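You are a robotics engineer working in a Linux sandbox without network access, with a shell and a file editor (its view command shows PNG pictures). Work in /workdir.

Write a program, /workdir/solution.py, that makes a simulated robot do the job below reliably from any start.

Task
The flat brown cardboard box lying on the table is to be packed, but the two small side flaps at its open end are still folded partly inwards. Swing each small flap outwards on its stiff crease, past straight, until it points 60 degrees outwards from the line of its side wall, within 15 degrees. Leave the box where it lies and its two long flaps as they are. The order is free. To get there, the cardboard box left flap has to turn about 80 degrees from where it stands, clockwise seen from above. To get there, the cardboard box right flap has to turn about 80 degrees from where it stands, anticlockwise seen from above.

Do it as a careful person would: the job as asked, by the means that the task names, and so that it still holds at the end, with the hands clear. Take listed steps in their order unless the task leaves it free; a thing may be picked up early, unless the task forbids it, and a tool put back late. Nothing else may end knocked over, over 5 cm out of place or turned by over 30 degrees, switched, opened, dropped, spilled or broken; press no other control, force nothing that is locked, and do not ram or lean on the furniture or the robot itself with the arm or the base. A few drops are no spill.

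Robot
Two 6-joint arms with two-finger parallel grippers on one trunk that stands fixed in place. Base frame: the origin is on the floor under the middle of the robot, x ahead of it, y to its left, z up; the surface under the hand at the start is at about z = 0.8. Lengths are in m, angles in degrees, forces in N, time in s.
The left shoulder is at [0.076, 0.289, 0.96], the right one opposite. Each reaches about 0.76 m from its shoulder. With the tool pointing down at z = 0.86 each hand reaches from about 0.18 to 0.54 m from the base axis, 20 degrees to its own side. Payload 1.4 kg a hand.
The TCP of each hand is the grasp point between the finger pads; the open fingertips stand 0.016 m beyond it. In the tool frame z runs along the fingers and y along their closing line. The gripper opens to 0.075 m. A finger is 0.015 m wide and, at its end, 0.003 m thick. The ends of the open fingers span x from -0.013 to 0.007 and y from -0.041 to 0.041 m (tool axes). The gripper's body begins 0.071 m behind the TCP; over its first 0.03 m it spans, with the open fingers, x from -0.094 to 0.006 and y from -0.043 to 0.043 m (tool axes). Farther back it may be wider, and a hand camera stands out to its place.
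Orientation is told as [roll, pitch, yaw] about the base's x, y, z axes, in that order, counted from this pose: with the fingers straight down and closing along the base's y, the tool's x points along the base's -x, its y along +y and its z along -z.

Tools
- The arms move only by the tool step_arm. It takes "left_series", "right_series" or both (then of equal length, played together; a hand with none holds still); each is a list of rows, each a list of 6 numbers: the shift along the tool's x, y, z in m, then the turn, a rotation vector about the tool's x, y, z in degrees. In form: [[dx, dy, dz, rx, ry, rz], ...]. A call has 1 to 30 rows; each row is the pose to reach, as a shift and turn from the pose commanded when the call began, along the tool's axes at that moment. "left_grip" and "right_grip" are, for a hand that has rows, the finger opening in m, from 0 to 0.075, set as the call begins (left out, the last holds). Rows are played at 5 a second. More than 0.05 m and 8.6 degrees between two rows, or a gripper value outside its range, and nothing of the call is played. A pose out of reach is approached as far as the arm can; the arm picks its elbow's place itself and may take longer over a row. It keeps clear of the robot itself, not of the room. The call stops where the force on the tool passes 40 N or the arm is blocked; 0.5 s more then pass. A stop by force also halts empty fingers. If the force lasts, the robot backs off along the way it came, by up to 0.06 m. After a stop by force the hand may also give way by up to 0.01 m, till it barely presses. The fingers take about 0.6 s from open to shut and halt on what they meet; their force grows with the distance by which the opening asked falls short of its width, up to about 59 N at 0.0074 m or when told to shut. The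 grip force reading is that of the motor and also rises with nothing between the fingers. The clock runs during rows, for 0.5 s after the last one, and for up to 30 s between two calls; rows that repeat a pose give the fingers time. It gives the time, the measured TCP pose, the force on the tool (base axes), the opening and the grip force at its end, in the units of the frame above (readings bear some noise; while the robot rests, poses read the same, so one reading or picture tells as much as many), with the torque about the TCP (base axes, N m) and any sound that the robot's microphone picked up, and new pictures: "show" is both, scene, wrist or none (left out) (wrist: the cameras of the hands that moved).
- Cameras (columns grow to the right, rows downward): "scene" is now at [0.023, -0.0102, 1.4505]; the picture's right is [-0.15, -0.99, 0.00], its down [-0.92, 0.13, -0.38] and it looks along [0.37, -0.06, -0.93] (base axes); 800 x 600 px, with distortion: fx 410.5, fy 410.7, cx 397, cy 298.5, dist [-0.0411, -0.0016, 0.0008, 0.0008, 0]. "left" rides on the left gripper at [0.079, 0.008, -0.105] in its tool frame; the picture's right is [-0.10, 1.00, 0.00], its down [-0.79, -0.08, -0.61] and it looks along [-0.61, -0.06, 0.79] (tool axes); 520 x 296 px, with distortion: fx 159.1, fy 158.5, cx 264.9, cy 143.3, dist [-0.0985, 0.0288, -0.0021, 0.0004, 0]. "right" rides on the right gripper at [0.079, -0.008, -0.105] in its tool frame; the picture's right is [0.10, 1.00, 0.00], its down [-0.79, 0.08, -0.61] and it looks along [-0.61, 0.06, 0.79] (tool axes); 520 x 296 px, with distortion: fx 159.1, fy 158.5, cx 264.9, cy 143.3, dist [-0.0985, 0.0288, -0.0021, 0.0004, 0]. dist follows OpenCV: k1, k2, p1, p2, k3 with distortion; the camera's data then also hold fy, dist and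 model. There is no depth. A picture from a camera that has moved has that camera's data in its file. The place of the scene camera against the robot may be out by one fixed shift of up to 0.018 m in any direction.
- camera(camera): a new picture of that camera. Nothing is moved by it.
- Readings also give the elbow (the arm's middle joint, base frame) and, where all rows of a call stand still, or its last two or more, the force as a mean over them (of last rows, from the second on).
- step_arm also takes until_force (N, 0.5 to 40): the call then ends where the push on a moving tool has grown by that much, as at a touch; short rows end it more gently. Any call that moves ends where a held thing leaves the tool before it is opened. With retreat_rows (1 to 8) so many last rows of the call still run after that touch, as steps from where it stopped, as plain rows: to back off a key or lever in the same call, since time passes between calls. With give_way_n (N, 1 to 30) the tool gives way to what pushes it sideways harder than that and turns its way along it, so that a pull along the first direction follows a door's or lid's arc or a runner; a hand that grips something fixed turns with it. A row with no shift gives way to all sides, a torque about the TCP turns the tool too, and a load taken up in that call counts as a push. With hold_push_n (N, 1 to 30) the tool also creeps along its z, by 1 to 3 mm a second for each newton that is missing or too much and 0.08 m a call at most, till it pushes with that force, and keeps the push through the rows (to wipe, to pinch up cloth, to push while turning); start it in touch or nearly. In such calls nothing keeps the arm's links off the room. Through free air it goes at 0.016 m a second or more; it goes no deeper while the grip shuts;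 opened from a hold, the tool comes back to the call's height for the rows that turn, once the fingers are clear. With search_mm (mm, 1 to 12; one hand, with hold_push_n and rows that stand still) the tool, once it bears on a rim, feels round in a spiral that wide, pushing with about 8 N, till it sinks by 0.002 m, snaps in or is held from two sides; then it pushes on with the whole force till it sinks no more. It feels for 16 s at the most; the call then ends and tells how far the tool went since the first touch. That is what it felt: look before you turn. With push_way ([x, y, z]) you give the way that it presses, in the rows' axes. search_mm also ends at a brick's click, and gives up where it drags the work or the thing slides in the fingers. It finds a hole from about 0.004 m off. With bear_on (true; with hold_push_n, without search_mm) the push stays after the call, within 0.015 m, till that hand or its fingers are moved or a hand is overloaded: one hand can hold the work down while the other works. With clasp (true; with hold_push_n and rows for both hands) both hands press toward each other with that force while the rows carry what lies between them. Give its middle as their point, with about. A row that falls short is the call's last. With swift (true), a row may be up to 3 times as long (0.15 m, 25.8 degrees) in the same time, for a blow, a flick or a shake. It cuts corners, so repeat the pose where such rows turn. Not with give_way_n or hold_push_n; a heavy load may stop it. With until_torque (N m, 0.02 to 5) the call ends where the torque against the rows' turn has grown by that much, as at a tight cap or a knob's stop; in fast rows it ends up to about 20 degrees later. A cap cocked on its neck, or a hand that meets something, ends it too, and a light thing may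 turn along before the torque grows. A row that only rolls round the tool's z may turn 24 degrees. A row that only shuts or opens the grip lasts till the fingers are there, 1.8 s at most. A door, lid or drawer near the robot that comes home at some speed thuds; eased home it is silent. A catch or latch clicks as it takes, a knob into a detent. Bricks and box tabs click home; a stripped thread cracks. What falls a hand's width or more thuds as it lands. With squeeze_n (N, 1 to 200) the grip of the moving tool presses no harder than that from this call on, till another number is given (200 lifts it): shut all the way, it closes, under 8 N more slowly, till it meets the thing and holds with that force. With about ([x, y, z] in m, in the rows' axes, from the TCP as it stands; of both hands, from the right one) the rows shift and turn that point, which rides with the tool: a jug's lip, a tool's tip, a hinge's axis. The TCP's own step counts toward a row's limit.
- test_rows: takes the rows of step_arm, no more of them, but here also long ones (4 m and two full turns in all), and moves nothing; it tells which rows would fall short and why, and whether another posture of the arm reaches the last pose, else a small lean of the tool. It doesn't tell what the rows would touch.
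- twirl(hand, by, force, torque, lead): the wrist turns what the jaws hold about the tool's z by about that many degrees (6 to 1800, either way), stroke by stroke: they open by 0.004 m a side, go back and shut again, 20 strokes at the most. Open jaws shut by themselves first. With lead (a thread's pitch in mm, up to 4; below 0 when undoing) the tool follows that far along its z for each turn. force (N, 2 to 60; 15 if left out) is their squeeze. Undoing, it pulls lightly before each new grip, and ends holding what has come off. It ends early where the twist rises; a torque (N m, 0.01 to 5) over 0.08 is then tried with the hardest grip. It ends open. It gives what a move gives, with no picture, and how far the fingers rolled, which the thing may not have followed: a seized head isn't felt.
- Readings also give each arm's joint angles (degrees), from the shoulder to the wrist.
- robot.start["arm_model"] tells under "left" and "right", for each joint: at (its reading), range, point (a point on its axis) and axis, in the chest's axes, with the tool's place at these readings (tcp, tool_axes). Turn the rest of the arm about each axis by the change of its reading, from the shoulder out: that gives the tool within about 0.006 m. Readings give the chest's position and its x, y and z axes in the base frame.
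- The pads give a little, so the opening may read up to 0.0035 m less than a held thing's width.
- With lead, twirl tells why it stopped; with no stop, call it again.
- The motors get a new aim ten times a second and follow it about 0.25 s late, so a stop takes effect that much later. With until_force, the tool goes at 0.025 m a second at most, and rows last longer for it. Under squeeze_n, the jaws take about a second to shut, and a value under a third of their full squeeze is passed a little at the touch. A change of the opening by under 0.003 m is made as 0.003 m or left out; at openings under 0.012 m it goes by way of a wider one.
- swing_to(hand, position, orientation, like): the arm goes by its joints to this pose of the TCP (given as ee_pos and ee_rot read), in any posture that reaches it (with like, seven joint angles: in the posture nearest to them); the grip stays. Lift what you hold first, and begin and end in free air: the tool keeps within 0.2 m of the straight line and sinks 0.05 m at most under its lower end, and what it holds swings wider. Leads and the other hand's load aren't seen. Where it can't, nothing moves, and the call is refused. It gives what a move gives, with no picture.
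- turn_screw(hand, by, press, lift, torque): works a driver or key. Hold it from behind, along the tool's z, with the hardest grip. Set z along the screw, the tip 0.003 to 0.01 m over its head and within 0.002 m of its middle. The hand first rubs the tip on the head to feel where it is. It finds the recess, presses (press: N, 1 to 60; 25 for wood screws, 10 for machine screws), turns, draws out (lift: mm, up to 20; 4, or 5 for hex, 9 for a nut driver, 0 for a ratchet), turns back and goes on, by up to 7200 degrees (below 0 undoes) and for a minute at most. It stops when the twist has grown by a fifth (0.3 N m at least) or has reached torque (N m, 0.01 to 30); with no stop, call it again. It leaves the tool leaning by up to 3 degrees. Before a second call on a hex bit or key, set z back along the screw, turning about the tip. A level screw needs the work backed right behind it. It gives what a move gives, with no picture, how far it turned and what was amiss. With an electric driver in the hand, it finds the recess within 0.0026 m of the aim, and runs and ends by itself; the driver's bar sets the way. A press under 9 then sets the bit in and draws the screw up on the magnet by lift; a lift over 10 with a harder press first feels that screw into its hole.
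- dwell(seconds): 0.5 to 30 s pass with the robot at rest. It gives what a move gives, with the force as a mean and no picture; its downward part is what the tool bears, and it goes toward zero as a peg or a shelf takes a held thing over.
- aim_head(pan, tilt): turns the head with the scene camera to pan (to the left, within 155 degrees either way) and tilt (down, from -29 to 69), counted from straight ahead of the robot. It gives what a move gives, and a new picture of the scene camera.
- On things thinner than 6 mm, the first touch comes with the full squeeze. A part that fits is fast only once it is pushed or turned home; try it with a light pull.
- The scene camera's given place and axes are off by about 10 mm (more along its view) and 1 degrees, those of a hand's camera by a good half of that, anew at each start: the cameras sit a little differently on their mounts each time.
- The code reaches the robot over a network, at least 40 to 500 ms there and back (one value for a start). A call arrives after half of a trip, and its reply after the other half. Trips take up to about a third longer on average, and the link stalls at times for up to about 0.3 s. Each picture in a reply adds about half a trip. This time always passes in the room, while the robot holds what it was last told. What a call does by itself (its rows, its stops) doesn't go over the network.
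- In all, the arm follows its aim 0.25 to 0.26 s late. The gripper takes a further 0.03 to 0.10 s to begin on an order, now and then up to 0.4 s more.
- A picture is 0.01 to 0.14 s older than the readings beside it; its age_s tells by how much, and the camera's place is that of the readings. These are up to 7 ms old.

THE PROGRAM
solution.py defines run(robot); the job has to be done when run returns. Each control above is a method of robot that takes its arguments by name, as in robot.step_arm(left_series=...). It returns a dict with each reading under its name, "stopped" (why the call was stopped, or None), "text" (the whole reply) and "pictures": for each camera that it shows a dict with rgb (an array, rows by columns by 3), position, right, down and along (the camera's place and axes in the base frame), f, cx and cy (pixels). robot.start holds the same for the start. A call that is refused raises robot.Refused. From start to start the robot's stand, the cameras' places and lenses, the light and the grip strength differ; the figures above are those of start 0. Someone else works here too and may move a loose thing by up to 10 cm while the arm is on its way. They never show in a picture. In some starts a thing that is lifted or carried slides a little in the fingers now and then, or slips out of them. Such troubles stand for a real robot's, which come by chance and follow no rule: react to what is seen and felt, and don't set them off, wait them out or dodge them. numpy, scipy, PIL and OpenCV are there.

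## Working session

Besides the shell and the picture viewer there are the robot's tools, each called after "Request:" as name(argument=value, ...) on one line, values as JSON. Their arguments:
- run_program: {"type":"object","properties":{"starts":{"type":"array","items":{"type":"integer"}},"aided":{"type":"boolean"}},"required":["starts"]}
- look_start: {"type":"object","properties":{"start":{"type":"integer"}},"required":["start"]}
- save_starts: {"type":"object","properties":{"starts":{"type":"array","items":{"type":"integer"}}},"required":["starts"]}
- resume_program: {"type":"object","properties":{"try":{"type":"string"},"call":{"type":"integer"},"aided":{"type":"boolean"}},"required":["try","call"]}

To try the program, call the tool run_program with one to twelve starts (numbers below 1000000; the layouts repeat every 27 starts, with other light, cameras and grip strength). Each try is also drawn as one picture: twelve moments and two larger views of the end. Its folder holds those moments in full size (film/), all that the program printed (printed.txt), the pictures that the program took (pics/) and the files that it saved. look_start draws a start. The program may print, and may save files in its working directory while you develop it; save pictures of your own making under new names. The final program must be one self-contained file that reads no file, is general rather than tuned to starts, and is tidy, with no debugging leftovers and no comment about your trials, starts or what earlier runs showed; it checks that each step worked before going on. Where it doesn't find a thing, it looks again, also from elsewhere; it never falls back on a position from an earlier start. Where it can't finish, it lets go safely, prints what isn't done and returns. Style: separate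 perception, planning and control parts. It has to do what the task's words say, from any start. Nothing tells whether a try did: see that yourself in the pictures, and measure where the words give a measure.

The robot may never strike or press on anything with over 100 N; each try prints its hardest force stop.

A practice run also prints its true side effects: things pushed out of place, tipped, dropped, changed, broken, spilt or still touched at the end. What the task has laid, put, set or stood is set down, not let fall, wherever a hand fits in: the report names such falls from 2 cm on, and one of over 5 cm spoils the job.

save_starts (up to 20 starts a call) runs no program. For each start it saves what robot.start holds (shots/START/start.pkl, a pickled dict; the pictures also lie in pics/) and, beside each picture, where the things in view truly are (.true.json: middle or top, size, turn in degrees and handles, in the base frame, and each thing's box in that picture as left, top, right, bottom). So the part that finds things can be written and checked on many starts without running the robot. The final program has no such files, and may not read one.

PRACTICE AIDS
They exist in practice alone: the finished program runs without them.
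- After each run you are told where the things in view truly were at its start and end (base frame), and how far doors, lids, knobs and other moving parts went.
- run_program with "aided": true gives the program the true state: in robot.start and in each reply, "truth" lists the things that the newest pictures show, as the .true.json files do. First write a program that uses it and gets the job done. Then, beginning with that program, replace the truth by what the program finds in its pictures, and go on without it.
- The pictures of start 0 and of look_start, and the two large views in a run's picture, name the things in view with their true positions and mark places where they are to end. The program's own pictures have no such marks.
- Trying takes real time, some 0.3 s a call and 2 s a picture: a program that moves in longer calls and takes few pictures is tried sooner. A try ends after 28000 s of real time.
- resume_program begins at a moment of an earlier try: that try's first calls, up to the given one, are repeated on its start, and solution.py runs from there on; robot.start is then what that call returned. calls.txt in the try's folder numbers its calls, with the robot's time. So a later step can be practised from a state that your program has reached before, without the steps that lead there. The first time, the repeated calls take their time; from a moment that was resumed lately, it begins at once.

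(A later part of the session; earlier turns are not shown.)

View /tmp/m1.png

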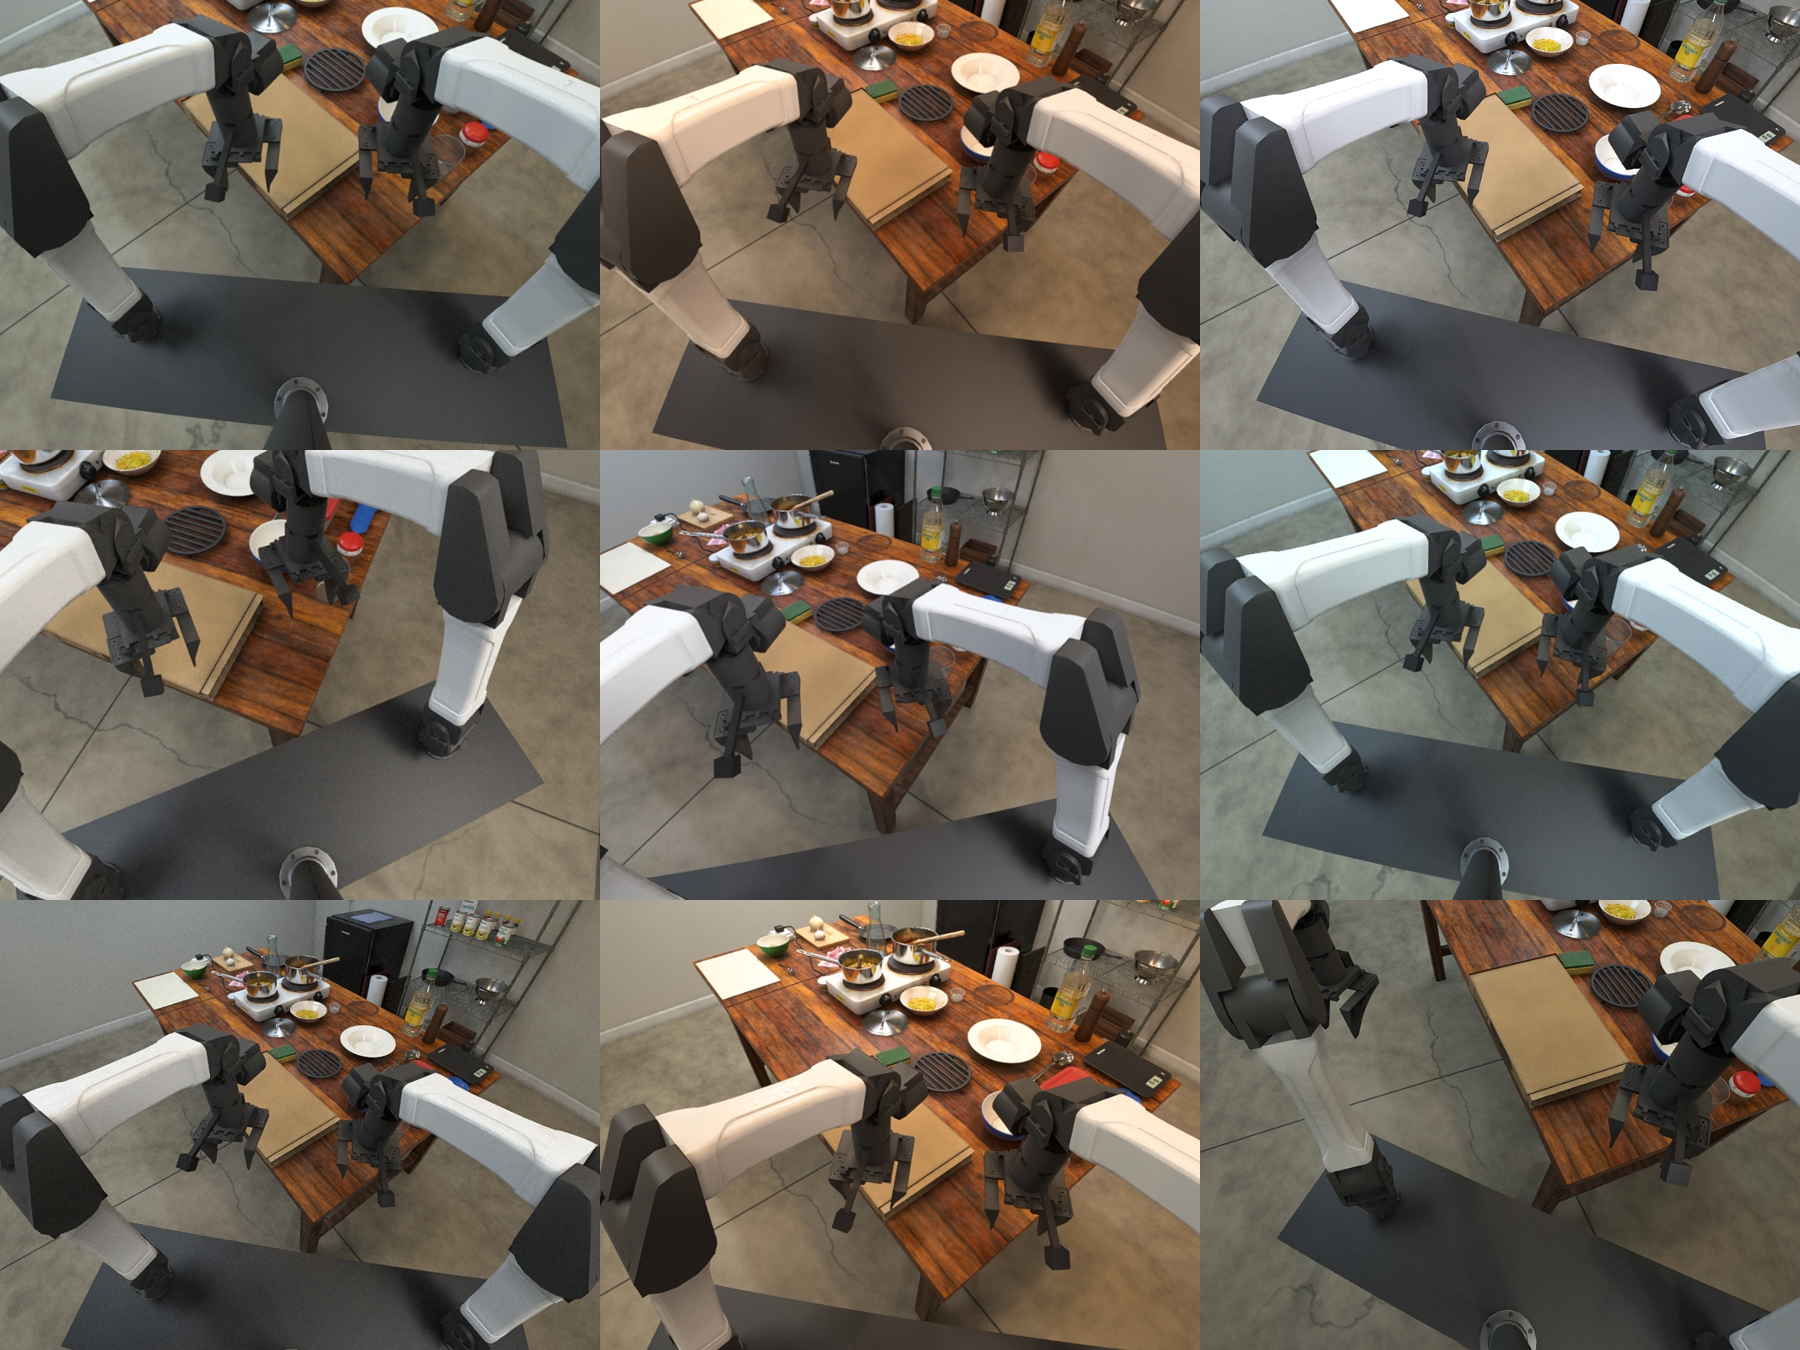

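View /tmp/m2.png

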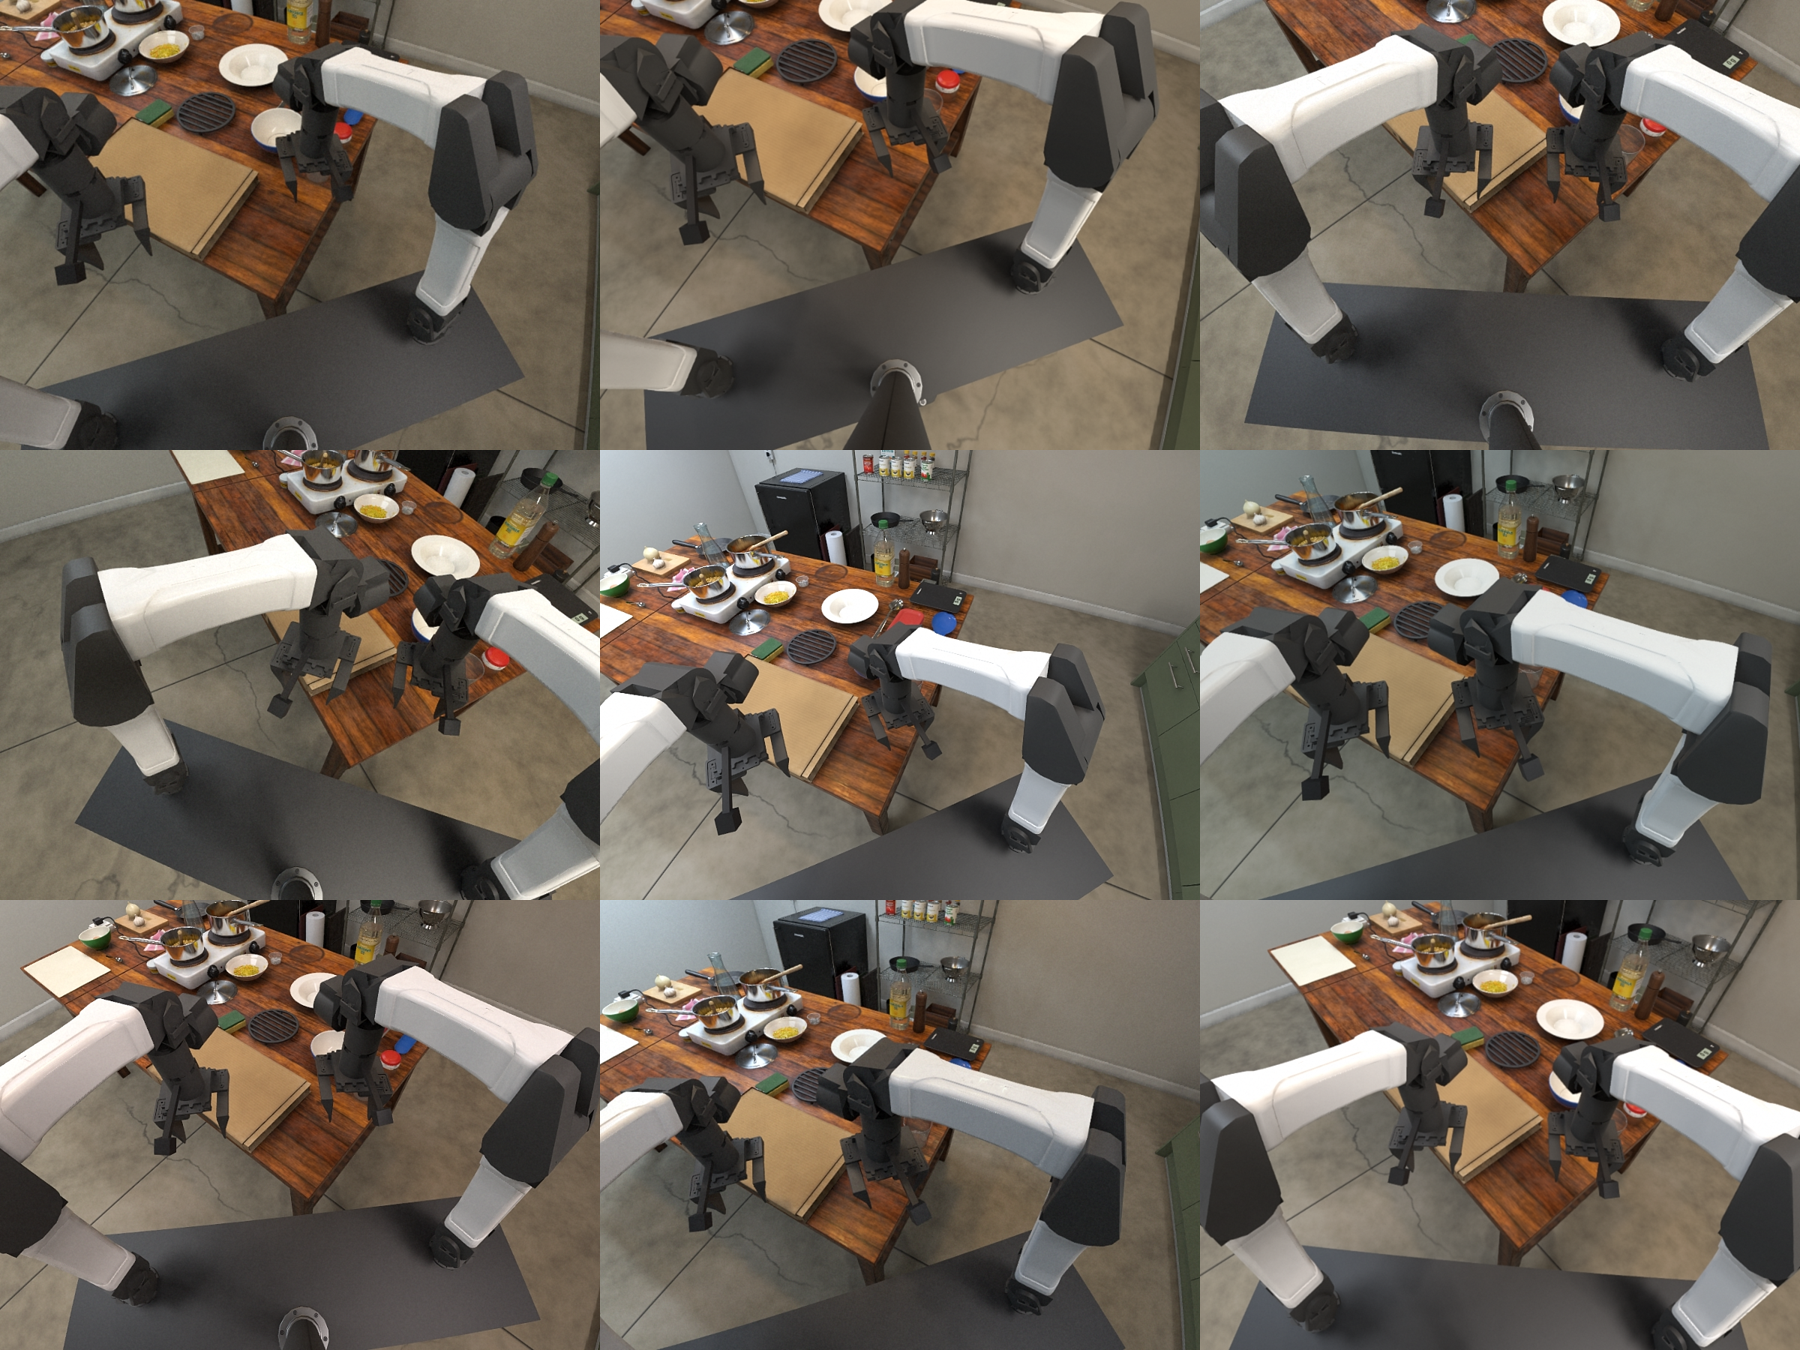

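```bash
cd /workdir; python3 -c "
import json,pickle
for i in range(30):
    s=pickle.load(open(f'shots/{i}/start.pkl','rb'))
    T={}
    for c in ['scene','left','right']:
        for t in json.load(open(f'shots/{i}/pics/000_{c}.true.json'))['things']: T[t['name']]=t
    b=T.get('cardboard box')
    if b: print(i,b['centre'],b['size'],b['yaw'],[(n[14:16],T[n]['pivot'],T[n]['now']) for n in ['cardboard box left flap','cardboard box right flap'] if n in T],[T[n]['now'] for n in ['cardboard box back flap','cardboard box front flap'] if n in T])
    else: print(i,list(T))
    print('     ',s['left_ee_pos'],s['left_ee_rot'],s['right_ee_pos'],s['right_ee_rot'],s['head pan, tilt'],s['pictures']['scene']['f'],s['pictures']['left']['f'], s['chest position'][2])
" | cut -c1-330; cat shots/4/pics/000_scene.true.json; cat shots/7/pics/000_scene.true.json
```

```text
0 [0.567, 0.128, 0.819] [0.268, 0.038, 0.417] -45.0 [('le', [0.326, 0.074, 0.819], -20.0)] [4.0, -0.9]
      [0.3218, 0.0882, 0.9611] [-0.1, -0.2, -0.3] [0.31, -0.1209, 0.9607] [0.6, 0.0, 0.1] [-8.4, 67.7] 410.5 159.1 0.9601
1 [0.637, 0.199, 0.819] [0.268, 0.038, 0.417] -45.0 [('le', [0.396, 0.145, 0.819], -20.0)] [4.0, -0.9]
      [0.3488, 0.1856, 0.9606] [0.2, -0.2, -0.1] [0.3199, -0.096, 0.9605] [-0.1, -0.3, 0.3] [16.9, 61.4] 351.7 159.1 0.9599
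2 [0.602, 0.164, 0.819] [0.268, 0.038, 0.417] -45.0 [('le', [0.361, 0.109, 0.819], -20.0)] [4.0, -0.9]
      [0.3078, 0.1286, 0.9611] [-0.5, -0.2, 0.0] [0.3049, -0.1274, 0.9605] [0.0, 0.8, 0.3] [-1.1, 52.2] 362.0 159.1 0.9601
3 [0.567, 0.128, 0.819] [0.268, 0.038, 0.417] -45.0 [('le', [0.326, 0.074, 0.819], -20.0)] [4.0, -0.9]
      [0.2593, 0.0812, 1.0002] [-0.5, 0.1, -0.1] [0.3042, -0.134, 0.9605] [0.5, 0.1, 0.3] [16.0, 67.0] 439.1 159.1 0.96
4 ['cardboard box left flap', 'cardboard box back flap', 'cardboard box front flap', 'tumbler', 'cereal bowl']
      [0.2465, 0.481, 0.959] [0.7, 0.2, 0.1] [0.2646, -0.0621, 0.9612] [0.4, 0.1, 0.3] [5.6, 66.4] 346.8 159.1 0.96
5 [0.602, 0.164, 0.819] [0.268, 0.038, 0.417] -45.0 [('le', [0.361, 0.109, 0.819], -20.0)] [4.0, -0.9]
      [0.3023, 0.1381, 1.0171] [-0.6, 0.0, -0.2] [0.3203, -0.1003, 0.9609] [0.0, -0.7, 0.1] [-14.1, 56.7] 448.6 159.1 0.9601
6 [0.567, 0.128, 0.819] [0.268, 0.038, 0.417] -45.0 [('le', [0.326, 0.074, 0.819], -20.0)] [4.0, -0.9]
      [0.3119, 0.1155, 0.9611] [-0.6, 0.0, -0.2] [0.3088, -0.1237, 0.9607] [0.5, 0.2, 0.1] [-21.8, 52.6] 402.8 159.1 0.9599
7 ['cardboard box left flap', 'cardboard box back flap', 'tumbler', 'cardboard box front flap', 'kitchen timer dial', 'cereal bowl', 'kitchen timer']
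      [0.2462, 0.4805, 0.9589] [0.6, 0.3, 0.1] [0.3112, -0.118, 0.9611] [0.7, -0.1, 0.1] [-6.4, 53.8] 420.1 159.1 0.9601
8 [0.602, 0.164, 0.819] [0.268, 0.038, 0.417] -45.0 [('le', [0.361, 0.109, 0.819], -20.0)] [4.0, -0.9]
      [0.3124, 0.1151, 0.9967] [-0.4, -0.1, -0.1] [0.257, -0.09, 0.9968] [0.8, -0.2, 0.1] [-7.9, 67.4] 412.6 159.1 0.96
9 [0.567, 0.128, 0.819] [0.268, 0.038, 0.417] -45.0 [('le', [0.326, 0.074, 0.819], -20.0)] [4.0, -0.9]
      [0.3074, 0.1273, 0.9608] [-0.3, 0.1, -0.2] [0.3057, -0.1306, 0.9604] [0.4, 0.1, 0.2] [5.0, 65.4] 418.9 159.1 0.96
10 [0.637, 0.199, 0.819] [0.268, 0.038, 0.417] -45.0 [('le', [0.396, 0.145, 0.819], -20.0)] [4.0, -0.9]
      [0.3319, 0.2167, 0.96] [0.2, -0.5, 0.0] [0.3196, -0.095, 0.9613] [0.8, -0.3, 0.1] [7.9, 61.1] 388.1 159.1 0.9601
11 [0.602, 0.164, 0.819] [0.268, 0.038, 0.417] -45.0 [('le', [0.361, 0.109, 0.819], -20.0)] [4.0, -0.9]
      [0.3443, 0.192, 0.9611] [-0.4, 0.6, -0.2] [0.3004, -0.1425, 0.9605] [0.1, 0.3, 0.1] [13.7, 59.5] 404.8 159.1 0.96
12 [0.567, 0.128, 0.819] [0.268, 0.038, 0.417] -45.0 [('le', [0.326, 0.074, 0.819], -20.0)] [4.0, -0.9]
      [0.3236, 0.0874, 0.9609] [0.2, -0.4, 0.0] [0.3526, -0.1748, 0.9602] [0.5, 0.1, 0.2] [-22.3, 65.6] 446.7 159.1 0.96
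13 [0.637, 0.199, 0.819] [0.268, 0.038, 0.417] -45.0 [('le', [0.396, 0.145, 0.819], -20.0)] [4.0, -0.9]
      [0.2935, 0.1568, 1.011] [-0.4, 0.2, 0.0] [0.3234, -0.0878, 0.961] [0.0, -0.6, 0.3] [-10.5, 52.3] 397.8 159.1 0.96
14 [0.602, 0.164, 0.819] [0.268, 0.038, 0.417] -45.0 [('le', [0.361, 0.109, 0.819], -20.0)] [4.0, -0.9]
      [0.3044, 0.1363, 0.9608] [-0.6, 0.0, 0.0] [0.3128, -0.1086, 0.9625] [0.2, 0.4, 0.3] [8.5, 62.8] 359.0 159.1 0.96
15 [0.637, 0.199, 0.819] [0.268, 0.038, 0.417] -45.0 [('le', [0.396, 0.145, 0.819], -20.0)] [4.0, -0.9]
      [0.2835, 0.1757, 1.0013] [-0.5, 0.0, 0.0] [0.3131, -0.1095, 0.9613] [-0.1, 0.5, 0.1] [8.9, 51.2] 347.4 159.1 0.9601
16 [0.602, 0.164, 0.819] [0.268, 0.038, 0.417] -45.0 [('le', [0.361, 0.109, 0.819], -20.0)] [4.0, -0.9]
      [0.3167, 0.111, 0.9603] [0.2, -0.4, 0.1] [0.3043, -0.1367, 0.9604] [0.4, -0.1, 0.1] [8.6, 50.4] 438.6 159.1 0.96
17 ['cardboard box left flap', 'cardboard box back flap', 'cardboard box front flap', 'tumbler']
      [0.3037, 0.5461, 0.9615] [0.9, 0.0, 0.0] [0.2674, -0.0594, 1.0102] [0.3, -0.5, 0.0] [24.8, 63.2] 424.5 159.1 0.96
18 [0.602, 0.164, 0.819] [0.268, 0.038, 0.417] -45.0 [('le', [0.361, 0.109, 0.819], -20.0)] [4.0, -0.9]
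      [0.29, 0.1675, 1.0125] [0.0, -0.4, -0.1] [0.3503, -0.1773, 0.9603] [0.2, 0.6, 0.2] [-17.6, 59.7] 415.7 159.1 0.9599
19 [0.602, 0.164, 0.819] [0.268, 0.038, 0.417] -45.0 [('le', [0.361, 0.109, 0.819], -20.0)] [4.0, -0.9]
      [0.2918, 0.1652, 1.0066] [0.4, -0.2, -0.1] [0.305, -0.1363, 0.9609] [0.5, -0.1, -0.1] [-17.8, 67.7] 409.1 159.1 0.9601
20 [0.602, 0.164, 0.819] [0.268, 0.038, 0.417] -45.0 [('le', [0.361, 0.109, 0.819], -20.0)] [4.0, -0.9]
      [0.314, 0.1088, 0.9611] [-0.4, 0.1, -0.2] [0.3148, -0.1075, 0.9609] [0.5, 0.0, 0.1] [3.4, 66.8] 433.8 159.1 0.96
21 [0.602, 0.164, 0.819] [0.268, 0.038, 0.417] -45.0 [('le', [0.361, 0.109, 0.819], -20.0)] [4.0, -0.9]
      [0.2589, 0.0889, 1.0065] [0.2, -0.4, -0.2] [0.3139, -0.1122, 0.9609] [0.6, -0.2, 0.1] [18.7, 60.6] 385.2 159.1 0.9598
22 [0.602, 0.164, 0.819] [0.268, 0.038, 0.417] -45.0 [('le', [0.361, 0.109, 0.819], -20.0)] [4.0, -0.9]
      [0.2995, 0.1424, 1.0103] [0.2, 0.9, -0.3] [0.3018, -0.142, 0.9606] [0.5, 0.0, 0.0] [-21.0, 49.8] 356.2 159.1 0.9599
23 [0.602, 0.164, 0.819] [0.268, 0.038, 0.417] -45.0 [('le', [0.361, 0.109, 0.819], -20.0)] [4.0, -0.9]
      [0.3033, 0.1384, 1.0041] [-0.3, 0.1, -0.1] [0.2554, -0.0916, 1.0184] [0.3, 0.4, 0.3] [-16.4, 52.5] 400.2 159.1 0.9599
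24 [0.602, 0.164, 0.819] [0.268, 0.038, 0.417] -45.0 [('le', [0.361, 0.109, 0.819], -20.0)] [4.0, -0.9]
      [0.2958, 0.1531, 1.0074] [-0.4, 0.1, -0.1] [0.3067, -0.133, 1.0108] [-0.2, -0.3, 0.2] [-5.6, 58.8] 372.1 159.1 0.96
25 [0.602, 0.164, 0.819] [0.268, 0.038, 0.417] -45.0 [('le', [0.361, 0.109, 0.819], -20.0)] [4.0, -0.9]
      [0.3515, 0.1794, 0.9607] [0.3, -0.2, -0.2] [0.257, -0.0935, 1.0183] [-0.1, -0.3, 0.2] [-17.6, 48.5] 373.7 159.1 0.96
26 [0.602, 0.164, 0.819] [0.268, 0.038, 0.417] -45.0 [('le', [0.361, 0.109, 0.819], -20.0)] [4.0, -0.9]
      [0.3036, 0.137, 0.9607] [-0.5, 0.2, 0.0] [0.305, -0.1327, 0.9605] [0.5, 0.0, 0.2] [5.1, 52.7] 421.4 159.1 0.9599
27 [0.567, 0.128, 0.819] [0.268, 0.038, 0.417] -45.0 [('le', [0.326, 0.074, 0.819], -20.0)] [4.0, -0.9]
      [0.3177, 0.0981, 0.9613] [-0.5, 0.0, -0.2] [0.3087, -0.1241, 0.9604] [0.4, 0.0, 0.2] [11.4, 63.1] 374.6 159.1 0.96
28 ['cardboard box left flap', 'cardboard box back flap', 'cardboard box front flap', 'tumbler']
      [0.2469, 0.4809, 0.9799] [0.7, 0.1, 0.2] [0.2668, -0.0585, 0.9833] [0.0, -0.2, 0.1] [7.7, 66.4] 371.6 159.1 0.9601
29 [0.602, 0.164, 0.819] [0.268, 0.038, 0.417] -45.0 [('le', [0.361, 0.109, 0.819], -20.0)] [4.0, -0.9]
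      [0.3104, 0.1221, 0.961] [-0.6, -0.3, -0.1] [0.2982, -0.1453, 0.9605] [0.0, 0.7, 0.0] [-4.1, 52.0] 366.9 159.1 0.9601
{"time_s": 0.0, "things": [{"name": "cardboard box left flap", "centre": [0.393, 0.137, 0.819], "handles": [[0.392, 0.135, 0.819]], "moves": "turns", "axis": [0.0, 0.0, -1.0], "pivot": [0.396, 0.145, 0.819], "now": -20.0, "shut_open": [-90.0, 60.0], "box": [343, 246, 351, 256]}, {"name": "cardboard box back flap", "centre": [0.481, 0.042, 0.837], "handles": [[0.479, 0.041, 0.837]], "moves": "turns", "axis": [-0.71, 0.71, 0.0], "pivot": [0.486, 0.048, 0.836], "now": 4.0, "shut_open": [-90.0, 60.0], "box": [345, 187, 441, 251]}, {"name": "cardboard box front flap", "centre": [0.481, 0.042, 0.802], "handles": [[0.479, 0.041, 0.802]], "moves": "turns", "axis": [0.71, -0.71, 0.0], "pivot": [0.486, 0.048, 0.802], "now": -0.9, "shut_open": [-90.0, 60.0], "box": [346, 194, 439, 260]}, {"name": "tumbler", "centre": [0.541, -0.208, 0.846], "size": [0.08, 0.078, 0.092], "yaw": -135.0, "tilt": 0, "foot_top_z": [0.8, 0.892], "box": [489, 193, 529, 225]}, {"name": "cereal bowl", "centre": [0.679, -0.141, 0.834], "size": [0.15, 0.148, 0.068], "yaw": -135.0, "tilt": 0, "foot_top_z": [0.8, 0.868]}]}{"time_s": 0.0, "things": [{"name": "cardboard box left flap", "centre": [0.393, 0.137, 0.819], "handles": [[0.392, 0.135, 0.819]], "moves": "turns", "axis": [0.0, 0.0, -1.0], "pivot": [0.396, 0.145, 0.819], "now": -20.0, "shut_open": [-90.0, 60.0], "box": [276, 353, 288, 362]}, {"name": "cardboard box back flap", "centre": [0.481, 0.042, 0.837], "handles": [[0.479, 0.041, 0.837]], "moves": "turns", "axis": [-0.71, 0.71, 0.0], "pivot": [0.486, 0.048, 0.836], "now": 4.0, "shut_open": [-90.0, 60.0], "box": [277, 261, 381, 357]}, {"name": "tumbler", "centre": [0.541, -0.209,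 0.846], "size": [0.08, 0.078, 0.092], "yaw": -135.0, "tilt": 0, "foot_top_z": [0.8, 0.892], "box": [470, 237, 485, 263]}, {"name": "cardboard box front flap", "centre": [0.481, 0.042, 0.802], "handles": [[0.479, 0.041, 0.802]], "moves": "turns", "axis": [0.71, -0.71, 0.0], "pivot": [0.486, 0.048, 0.802], "now": -0.9, "shut_open": [-90.0, 60.0], "box": [283, 272, 382, 367]}, {"name": "kitchen timer dial", "centre": [0.629, -0.304, 0.848], "moves": "turns", "axis": [0.0, 0.0, -1.0], "pivot": [0.629, -0.304, 0.839], "now": 0.0, "shut_open": [0.0, 355.0], "box": [481, 231, 509, 243]}, {"name": "cereal bowl", "centre": [0.679, -0.141, 0.834], "size": [0.15, 0.148, 0.068], "yaw": -135.0, "tilt": 0, "foot_top_z": [0.8, 0.868], "box": [381, 207, 424, 245]}, {"name": "kitchen timer", "centre": [0.629, -0.304, 0.817], "size": [0.062, 0.062, 0.034], "yaw": -135.0, "tilt": 0, "foot_top_z": [0.8, 0.834], "box": [478, 233, 509, 254]}]}
```

```bash
cd /workdir; python3 -c "
from PIL import Image
im=Image.open('shots/7/pics/000_scene.png').crop((130,160,430,400)).resize((1200,960),Image.LANCZOS); im.save('/tmp/a.png')
"
```

```text
(no output)
```

View /tmp/a.png

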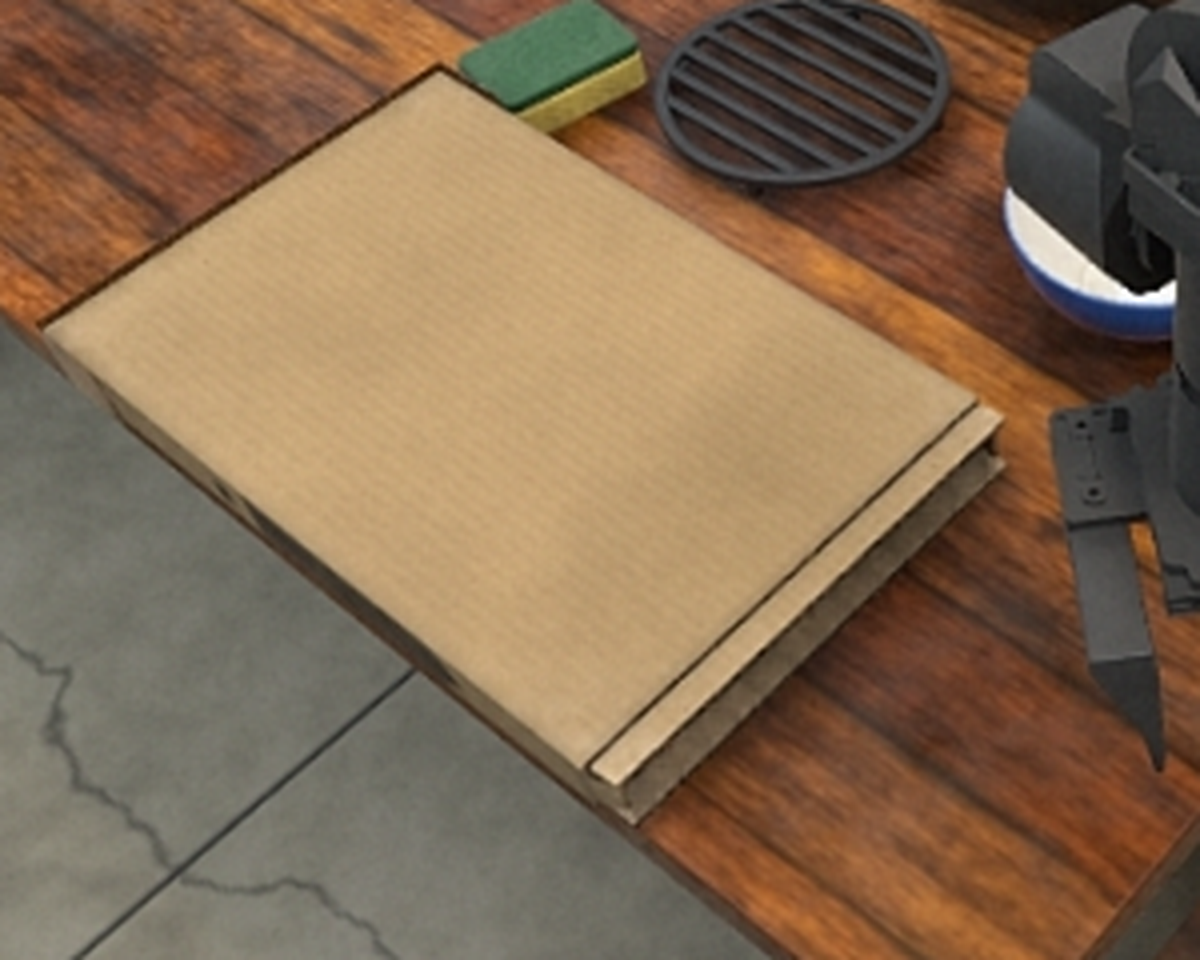

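```bash
mkdir -p /workdir/dev && cd /workdir/dev && cat > base.py <<'EOF'
import numpy as np, cv2, pickle
from scipy.spatial.transform import Rotation as Rot
from scipy.optimize import least_squares
R_DOWN = np.diag([-1.0, 1.0, -1.0])
UP = np.array([0.0, 0.0, 1.0])
def unit(v):
    v = np.asarray(v, float); return v / np.linalg.norm(v)
def rot_from_rpy(rpy):
    return Rot.from_euler('xyz', rpy, degrees=True).as_matrix() @ R_DOWN
def rpy_from_rot(R):
    return Rot.from_matrix(R @ R_DOWN).as_euler('xyz', degrees=True)
def turn(axis, deg):
    return Rot.from_rotvec(unit(axis) * np.radians(deg)).as_matrix()
class Kin:
    def __init__(s, start, side):
        m = start['arm_model'][side]
        s.idx = [0,1,3,4,5,6]
        s.at = np.array(m['at'])[s.idx]; s.rng = np.array(m['range'])[s.idx]
        ch = np.array(start['chest position'])
        s.pt = np.array(m['point'])[s.idx] + ch; s.ax = np.array(m['axis'])[s.idx]
        s.tcp = np.array(m['tcp']) + ch; s.R = Rot.from_matrix(np.array(m['tool_axes']).T).as_matrix()
    def fk(s, q, pts=False):
        R = np.eye(3); t = np.zeros(3); P=[]
        for i in range(6):
            P.append(R @ s.pt[i] + t)
            Ri = turn(s.ax[i], q[i] - s.at[i])
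            t = t + R @ (s.pt[i] - Ri @ s.pt[i]); R = R @ Ri
        if pts: return R @ s.tcp + t, R @ s.R, np.array(P)
        return R @ s.tcp + t, R @ s.R
    def ik(s, p, R, q0=None):
        def res(q):
            pp, RR = s.fk(q)
            return np.r_[pp - p, 0.2 * Rot.from_matrix(RR @ R.T).as_rotvec()]
        best=None
        for q in ([s.at] if q0 is None else [q0]) + [np.r_[s.at[:3],0,90,x] for x in (-80,80)]:
            r = least_squares(res, np.clip(q, s.rng[:,0]+.1, s.rng[:,1]-.1), bounds=(s.rng[:,0], s.rng[:,1]),x_scale=50)
            e=np.linalg.norm(r.fun)
            if best is None or e<best[1]: best=(r.x,e)
            if e<1e-4: break
        return best
def tool_rot(heading, pitch, roll):
    """heading: azimuth of tool z; pitch: below level; roll 0: camera beneath, +90: camera on the left"""
    z = np.array([np.cos(np.radians(heading))*np.cos(np.radians(pitch)), np.sin(np.radians(heading))*np.cos(np.radians(pitch)), -np.sin(np.radians(pitch))])
    y = np.array([-np.sin(np.radians(heading)), np.cos(np.radians(heading)), 0])
    x = np.cross(y, z)
    R = np.c_[x, y, z]
    return R @ turn([0,0,1], roll)
EOF
cat > t1.py <<'EOF'
from base import *
np.set_printoptions(precision=3,suppress=True,linewidth=200)
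s=pickle.load(open('../shots/0/start.pkl','rb'))
K={a:Kin(s,a) for a in ('left','right')}
for name,P in (('Lflap',[.326,.074]),('Rflap',[.513,-.113])):
  for arm in ('left','right'):
    for hd in (0,20,45,70,90):
      for pitch in (35,50):
        for roll in (0,90,-90,180):
          R=tool_rot(hd,pitch,roll); out=[]
          for sh in (0,.071):
            q,e=K[arm].ik(np.r_[np.array(P)+sh-.015,.83],R); out.append((q,e))
          if all(e<2e-3 for q,e in out): print(name,arm,hd,pitch,roll,out[0][0].round(),out[1][0].round())
EOF
python3 t1.py
```

```text
Lflap left 0 35 0 [ 60.  13. 142. -11. 135.  45.] [ 39.  12. 148. -27. 121.  25.]
Lflap left 0 35 90 [ 68.  25. 135.  -8. 139. -35.] [ 49.  22. 145. -30. 128. -57.]
Lflap left 0 50 0 [ 54.  12. 133.   9. 121.  46.] [ 34.  12. 135.  -1. 111.  28.]
Lflap left 0 50 90 [ 63.  21. 128.  10. 125. -33.] [ 45.  18. 135.  -4. 117. -53.]
Lflap left 20 35 0 [ 62.  21. 125.  22. 144.  77.] [ 44.  16. 136.  -5. 137.  49.]
Lflap left 20 35 90 [ 67.  35. 113.  28. 145.  -5.] [ 51.  29. 127.  -1. 141. -31.]
Lflap left 20 35 180 [ 71.  36. 124.  22. 145. -87.] [  53.   30.  140.  -13.  142. -118.]
Lflap left 20 50 0 [ 56.  19. 122.  27. 129.  71.] [ 38.  16. 127.  13. 123.  50.]
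Lflap left 20 50 90 [ 63.  30. 112.  32. 130. -10.] [ 46.  25. 121.  15. 126. -30.]
Lflap left 20 50 180 [ 68.  28. 125.  25. 130. -93.] [  49.   22.  136.    5.  127. -117.]
Lflap left 45 35 0 [ 62.  38. 100.  65. 142. 117.] [ 46.  29. 112.  39. 145.  91.]
Lflap left 45 35 90 [ 63.  52.  83.  69. 141.  30.] [ 49.  43.  98.  45. 145.   7.]
Lflap left 45 35 180 [ 69.  52.  93.  65. 138. -52.] [ 54.  44. 109.  40. 144. -75.]
Lflap left 45 50 0 [ 56.  30. 106.  54. 129. 104.] [ 39.  25. 112.  38. 130.  83.]
Lflap left 45 50 90 [ 59.  43.  90.  59. 129.  18.] [ 45.  38.  99.  43. 130.  -0.]
Lflap left 45 50 180 [ 66.  42. 100.  55. 127. -63.] [ 50.  35. 112.  37. 130. -83.]
Lflap left 70 50 90 [ 54.  54.  70.  81. 122.  42.] [ 41.  51.  77.  70. 127.  27.]
Lflap left 70 50 180 [ 61.  55.  76.  78. 119. -41.] [ 48.  50.  86.  66. 125. -55.]
Lflap right 0 35 0 [ 69.  31. 112.  10. 140.  56.] [ 64.  48.  83.  17. 137.  49.]
Lflap right 0 35 -90 [ 74.  42. 101.  15. 142. -26.] [ 69.  59.  70.  24. 140. -34.]
Lflap right 0 50 0 [ 64.  32. 103.  25. 125.  57.] [ 60.  51.  69.  37. 124.  53.]
Lflap right 0 50 -90 [ 70.  41.  94.  29. 127. -25.] [ 66.  61.  56.  43. 126. -31.]
Lflap right 20 35 0 [ 65.  25. 127. -16. 126.  30.] [ 61.  40. 100.  -7. 122.  26.]
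Lflap right 20 35 90 [ 63.  25. 141. -32. 124. 118.] [ 59.  38. 115. -22. 121. 115.]
Lflap right 20 35 -90 [ 73.  34. 122. -16. 131. -53.] [ 67.  47.  96.  -7. 127. -58.]
Lflap right 20 50 0 [ 61.  26. 113.   8. 115.  34.] [ 58.  45.  83.  19. 113.  31.]
Lflap right 20 50 -90 [ 70.  32. 112.   8. 119. -48.] [ 65.  49.  82.  19. 117. -53.]
Lflap right 45 35 0 [ 58.  22. 135. -31. 101.   8.] [ 55.  37. 108. -20.  98.   6.]
Lflap right 45 35 90 [ 51.  26. 144. -45.  95.  94.] [ 50.  38. 118. -31.  94.  93.]
Lflap right 45 35 -90 [ 67.  28. 138. -39. 108. -77.] [ 62.  40. 113. -27. 104. -80.]
Lflap right 45 50 0 [ 57.  23. 120.  -2.  98.   9.] [54. 41. 90.  9. 96.  7.]
Lflap right 45 50 90 [ 51.  21. 132. -13.  94.  94.] [ 49.  37. 105.  -2.  93.  93.]
Lflap right 45 50 -90 [ 65.  24. 127.  -9. 103. -74.] [ 61.  40.  99.   2. 100. -78.]
Lflap right 70 35 0 [ 50.  22. 134. -29.  74. -12.] [ 49.  38. 107. -17.  73. -12.]
Lflap right 70 35 90 [ 41.  29. 136. -36.  67.  73.] [ 42.  42. 109. -22.  68.  73.]
Lflap right 70 35 -90 [ 56.  25. 144. -44.  79. -98.] [  54.   38.  119.  -30.   77. -100.]
Lflap right 70 50 0 [ 52.  24. 119.  -1.  79. -14.] [ 51.  42.  88.  11.  78. -15.]
Lflap right 70 50 90 [ 44.  26. 124.  -7.  73.  69.] [44. 42. 95.  6. 74. 69.]
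Lflap right 70 50 -90 [  58.   21.  133.  -13.   82. -100.] [  55.   37.  105.   -1.   80. -102.]
Lflap right 90 35 0 [ 45.  25. 127. -16.  54. -30.] [ 45.  41.  97.  -4.  54. -30.]
Lflap right 90 35 90 [ 37.  34. 122. -16.  49.  53.] [39. 49. 92. -3. 50. 54.]
Lflap right 90 35 -90 [  47.   25.  141.  -32.   56. -118.] [  47.   39.  114.  -19.   56. -118.]
Lflap right 90 50 0 [ 49.  26. 113.   8.  65. -34.] [ 48.  46.  81.  22.  64. -35.]
Lflap right 90 50 90 [ 41.  32. 112.   8.  61.  48.] [41. 50. 78. 22. 61. 49.]
Rflap left 0 35 0 [ 53.  60.  61.  18. 131.  37.] [ 42.  58.  66.   9. 123.  27.]
Rflap left 0 35 90 [ 57.  71.  46.  25. 134. -48.] [ 47.  66.  59.  11. 127. -58.]
Rflap left 0 50 0 [ 50.  76.  21.  54. 119.  42.] [ 39.  72.  31.  45. 114.  32.]
Rflap right 0 35 0 [ 28.  28. 124. -23. 112.  17.] [ 31.  43.  95.  -9. 115.  19.]
Rflap right 0 35 90 [ 23.  29. 136. -38. 109. 104.] [ 28.  41. 110. -23. 113. 107.]
Rflap right 0 35 -90 [ 36.  34. 124. -27. 118. -68.] [ 38.  49.  94. -11. 120. -66.]
Rflap right 0 50 0 [ 25.  30. 109.   4. 106.  20.] [ 29.  49.  75.  20. 108.  23.]
Rflap right 0 50 90 [ 21.  26. 124.  -8. 103. 106.] [ 26.  42.  96.   5. 107. 111.]
Rflap right 0 50 -90 [ 33.  33. 112.   0. 111. -63.] [ 35.  51.  78.  16. 112. -61.]
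Rflap right 20 35 0 [ 22.  26. 127. -29.  92.   1.] [ 27.  41. 100. -16.  96.   4.]
Rflap right 20 35 90 [ 15.  30. 135. -40.  86.  87.] [ 21.  42. 110. -27.  91.  91.]
Rflap right 20 35 -90 [ 29.  30. 134. -39.  98. -85.] [ 33.  44. 106. -24. 101. -82.]
Rflap right 20 50 0 [ 22.  29. 111.  -0.  91.   1.] [26. 47. 80. 13. 94.  5.]
Rflap right 20 50 90 [ 15.  27. 122.  -9.  87.  86.] [21. 42. 95.  2. 91. 91.]
Rflap right 20 50 -90 [ 29.  28. 121.  -9.  96. -83.] [ 32.  44.  91.   5.  98. -81.]
Rflap right 45 35 0 [ 15.  28. 123. -22.  65. -19.] [ 21.  42.  97. -12.  70. -14.]
Rflap right 45 35 90 [  7.  35. 123. -26.  60.  66.] [ 15.  47.  99. -16.  66.  71.]
Rflap right 45 35 -90 [  19.   29.  136.  -37.   69. -106.] [  25.   41.  111.  -25.   74. -102.]
Rflap right 45 50 0 [ 17.  30. 108.   5.  73. -22.] [ 23.  48.  77.  17.  76. -17.]
Rflap right 45 50 90 [  9.  33. 111.   2.  68.  61.] [16. 48. 83. 12. 72. 67.]
Rflap right 45 50 -90 [  21.   26.  124.   -7.   75. -109.] [  26.   41.   97.    3.   78. -105.]
Rflap right 70 35 0 [ 10.  34. 109.   2.  45. -45.] [ 16.  49.  82.   9.  49. -38.]
Rflap right 70 35 90 [  4.  44. 100.   7.  41.  38.] [11. 58. 72. 13. 46. 47.]
Rflap right 70 50 0 [ 14.  36.  97.  22.  58. -49.] [ 20.  55.  63.  34.  60. -43.]
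Rflap right 70 50 90 [ 7. 43. 90. 25. 55. 34.] [14. 62. 56. 37. 58. 41.]
Rflap right 90 35 0 [  8.  44.  87.  38.  36. -76.] [ 15.  62.  53.  45.  38. -66.]
Rflap right 90 35 180 [ 1. 54. 87. 37. 35. 92.] [  9.  69.  57.  41.  36. 106.]
Rflap right 90 50 0 [ 13.  43.  82.  44.  51. -74.] [ 18.  68.  35.  61.  52. -66.]
Rflap right 90 50 180 [ 4. 49. 86. 42. 50. 95.] [ 11.  67.  51.  53.  51. 105.]
```

```bash
cd /workdir/dev && cat > ctl0.py <<'EOF'
class Arm:
    def __init__(s, robot, side):
        s.robot, s.side = robot, side
        s.last = robot.start
        s.p, s.R = s.read()
    def read(s):
        return np.array(s.last[s.side + '_ee_pos']), rot_from_rpy(s.last[s.side + '_ee_rot'])
    def move(s, p, R=None, step=0.03, rstep=7.0, hold=0, grip=None, **kw):
        R = s.R if R is None else R
        p = np.asarray(p, float)
        while True:
            dp = s.R.T @ (p - s.p); rv = Rot.from_matrix(s.R.T @ R).as_rotvec(degrees=True)
            n = max(1, int(np.ceil(max(np.linalg.norm(dp) / step, np.linalg.norm(rv) / rstep))))
            m = min(n, 30 - hold)
            rows = [list(np.r_[dp, rv] * (i + 1) / n) for i in range(m)]
            rows += [rows[-1]] * hold
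            a = {s.side + '_series': [[float(x) for x in r] for r in rows]}
            if grip is not None: a[s.side + '_grip'] = grip
            k = dict(kw)
            if m < n: k.pop('show', None)
            s.last = s.robot.step_arm(**a, **k)
            s.p, s.R = s.p + s.R @ dp * m / n, s.R @ Rot.from_rotvec(rv * m / n, degrees=True).as_matrix()
            if s.last['stopped']: print('STOP', s.last['stopped']); return s.last
            if m == n: return s.last
    def rep(s, tag=''):
        p, R = s.read()
        print(tag, s.side, 't', s.last['t'], 'p', p, 'err', (p - s.p) * 1000, 'rerr', Rot.from_matrix(R @ s.R.T).as_rotvec(degrees=True).round(1), 'F', s.last[s.side + '_ft_force'], 'q', s.last[s.side + '_joint angles'])
np.set_printoptions(precision=4, suppress=True, linewidth=200)
LOG = []
def keep(tag, r):
    LOG.append((tag, r)); pickle.dump(LOG, open('log.pkl', 'wb')); return r
def truth(r, name):
    for t in r.get('truth', []):
        if t['name'] == name: return t
def flaps(r):
    return {t['name'][14:]: (t.get('now', t.get('yaw')), t.get('pivot', t.get('centre'))) for t in r.get('truth', []) if 'cardboard' in t['name']}
EOF
cat > e1.py <<'EOF'
def run(robot):
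    L, R = Arm(robot, 'left'), Arm(robot, 'right')
    print(type(robot.start['truth']), robot.start['truth'][:1] if isinstance(robot.start['truth'], list) else robot.start['truth'].keys())
    L.move([0.25, 0.42, 1.0]); L.rep()
    R.move([0.25, -0.38, 1.02]); R.rep()
    r = keep('head', robot.aim_head(pan=5, tilt=55)); print(r['text'])
    e = np.array([-.7071, -.7071, 0]); v = np.array([.7071, -.7071, 0])
    PL = np.array([.326, .074, .819]); PR = np.array([.513, -.113, .819])
    R.move([0.28, -0.12, 1.0])
    R.move(PL + .06 * e + .04 * v + [0, 0, .10], tool_rot(55, 35, -90))
    r = keep('c1', R.move(PL + .05 * e + .03 * v + [0, 0, .06], show='both')); R.rep()
    r = keep('c2', R.move(PL + .04 * e + .03 * v + [0, 0, .04], show='both')); R.rep()
    R.move(PL + .06 * e + .04 * v + [0, 0, .10])
    R.move(PL + .06 * e + .04 * v + [0, 0, .10], tool_rot(55, 45, 0))
    r = keep('b1', R.move(PL + .045 * e + .03 * v + [0, 0, .03], show='both')); R.rep()
    R.move(PL + .06 * e + .04 * v + [0, 0, .10])
    R.move(PL + .06 * e + .04 * v + [0, 0, .10], tool_rot(55, 35, 90))
    r = keep('d1', R.move(PL + .04 * e + .03 * v + [0, 0, .04], show='both')); R.rep()
    R.move([.28,0,1.1], tool_rot(20, 10, 90))
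    keep('h2', robot.aim_head(pan=0, tilt=60))
    r = keep('side_open', R.move([.28,0,1.15], tool_rot(70, 0, 90), show='both')); R.rep()
    r = keep('side_shut', R.move([.28,0,1.15], tool_rot(70, 0, 90), hold=5, grip=0.0, show='both')); R.rep()
    r = keep('top_shut', R.move([.28,0,1.15], tool_rot(70, 0, 0), show='both')); R.rep()
    r = keep('top_open', R.move([.28,0,1.15], tool_rot(70, 0, 0), hold=5, grip=0.075, show='both')); R.rep()
    print(r['text'])
EOF
cat base.py ctl0.py e1.py > ../solution.py
```

```text
(no output)
```

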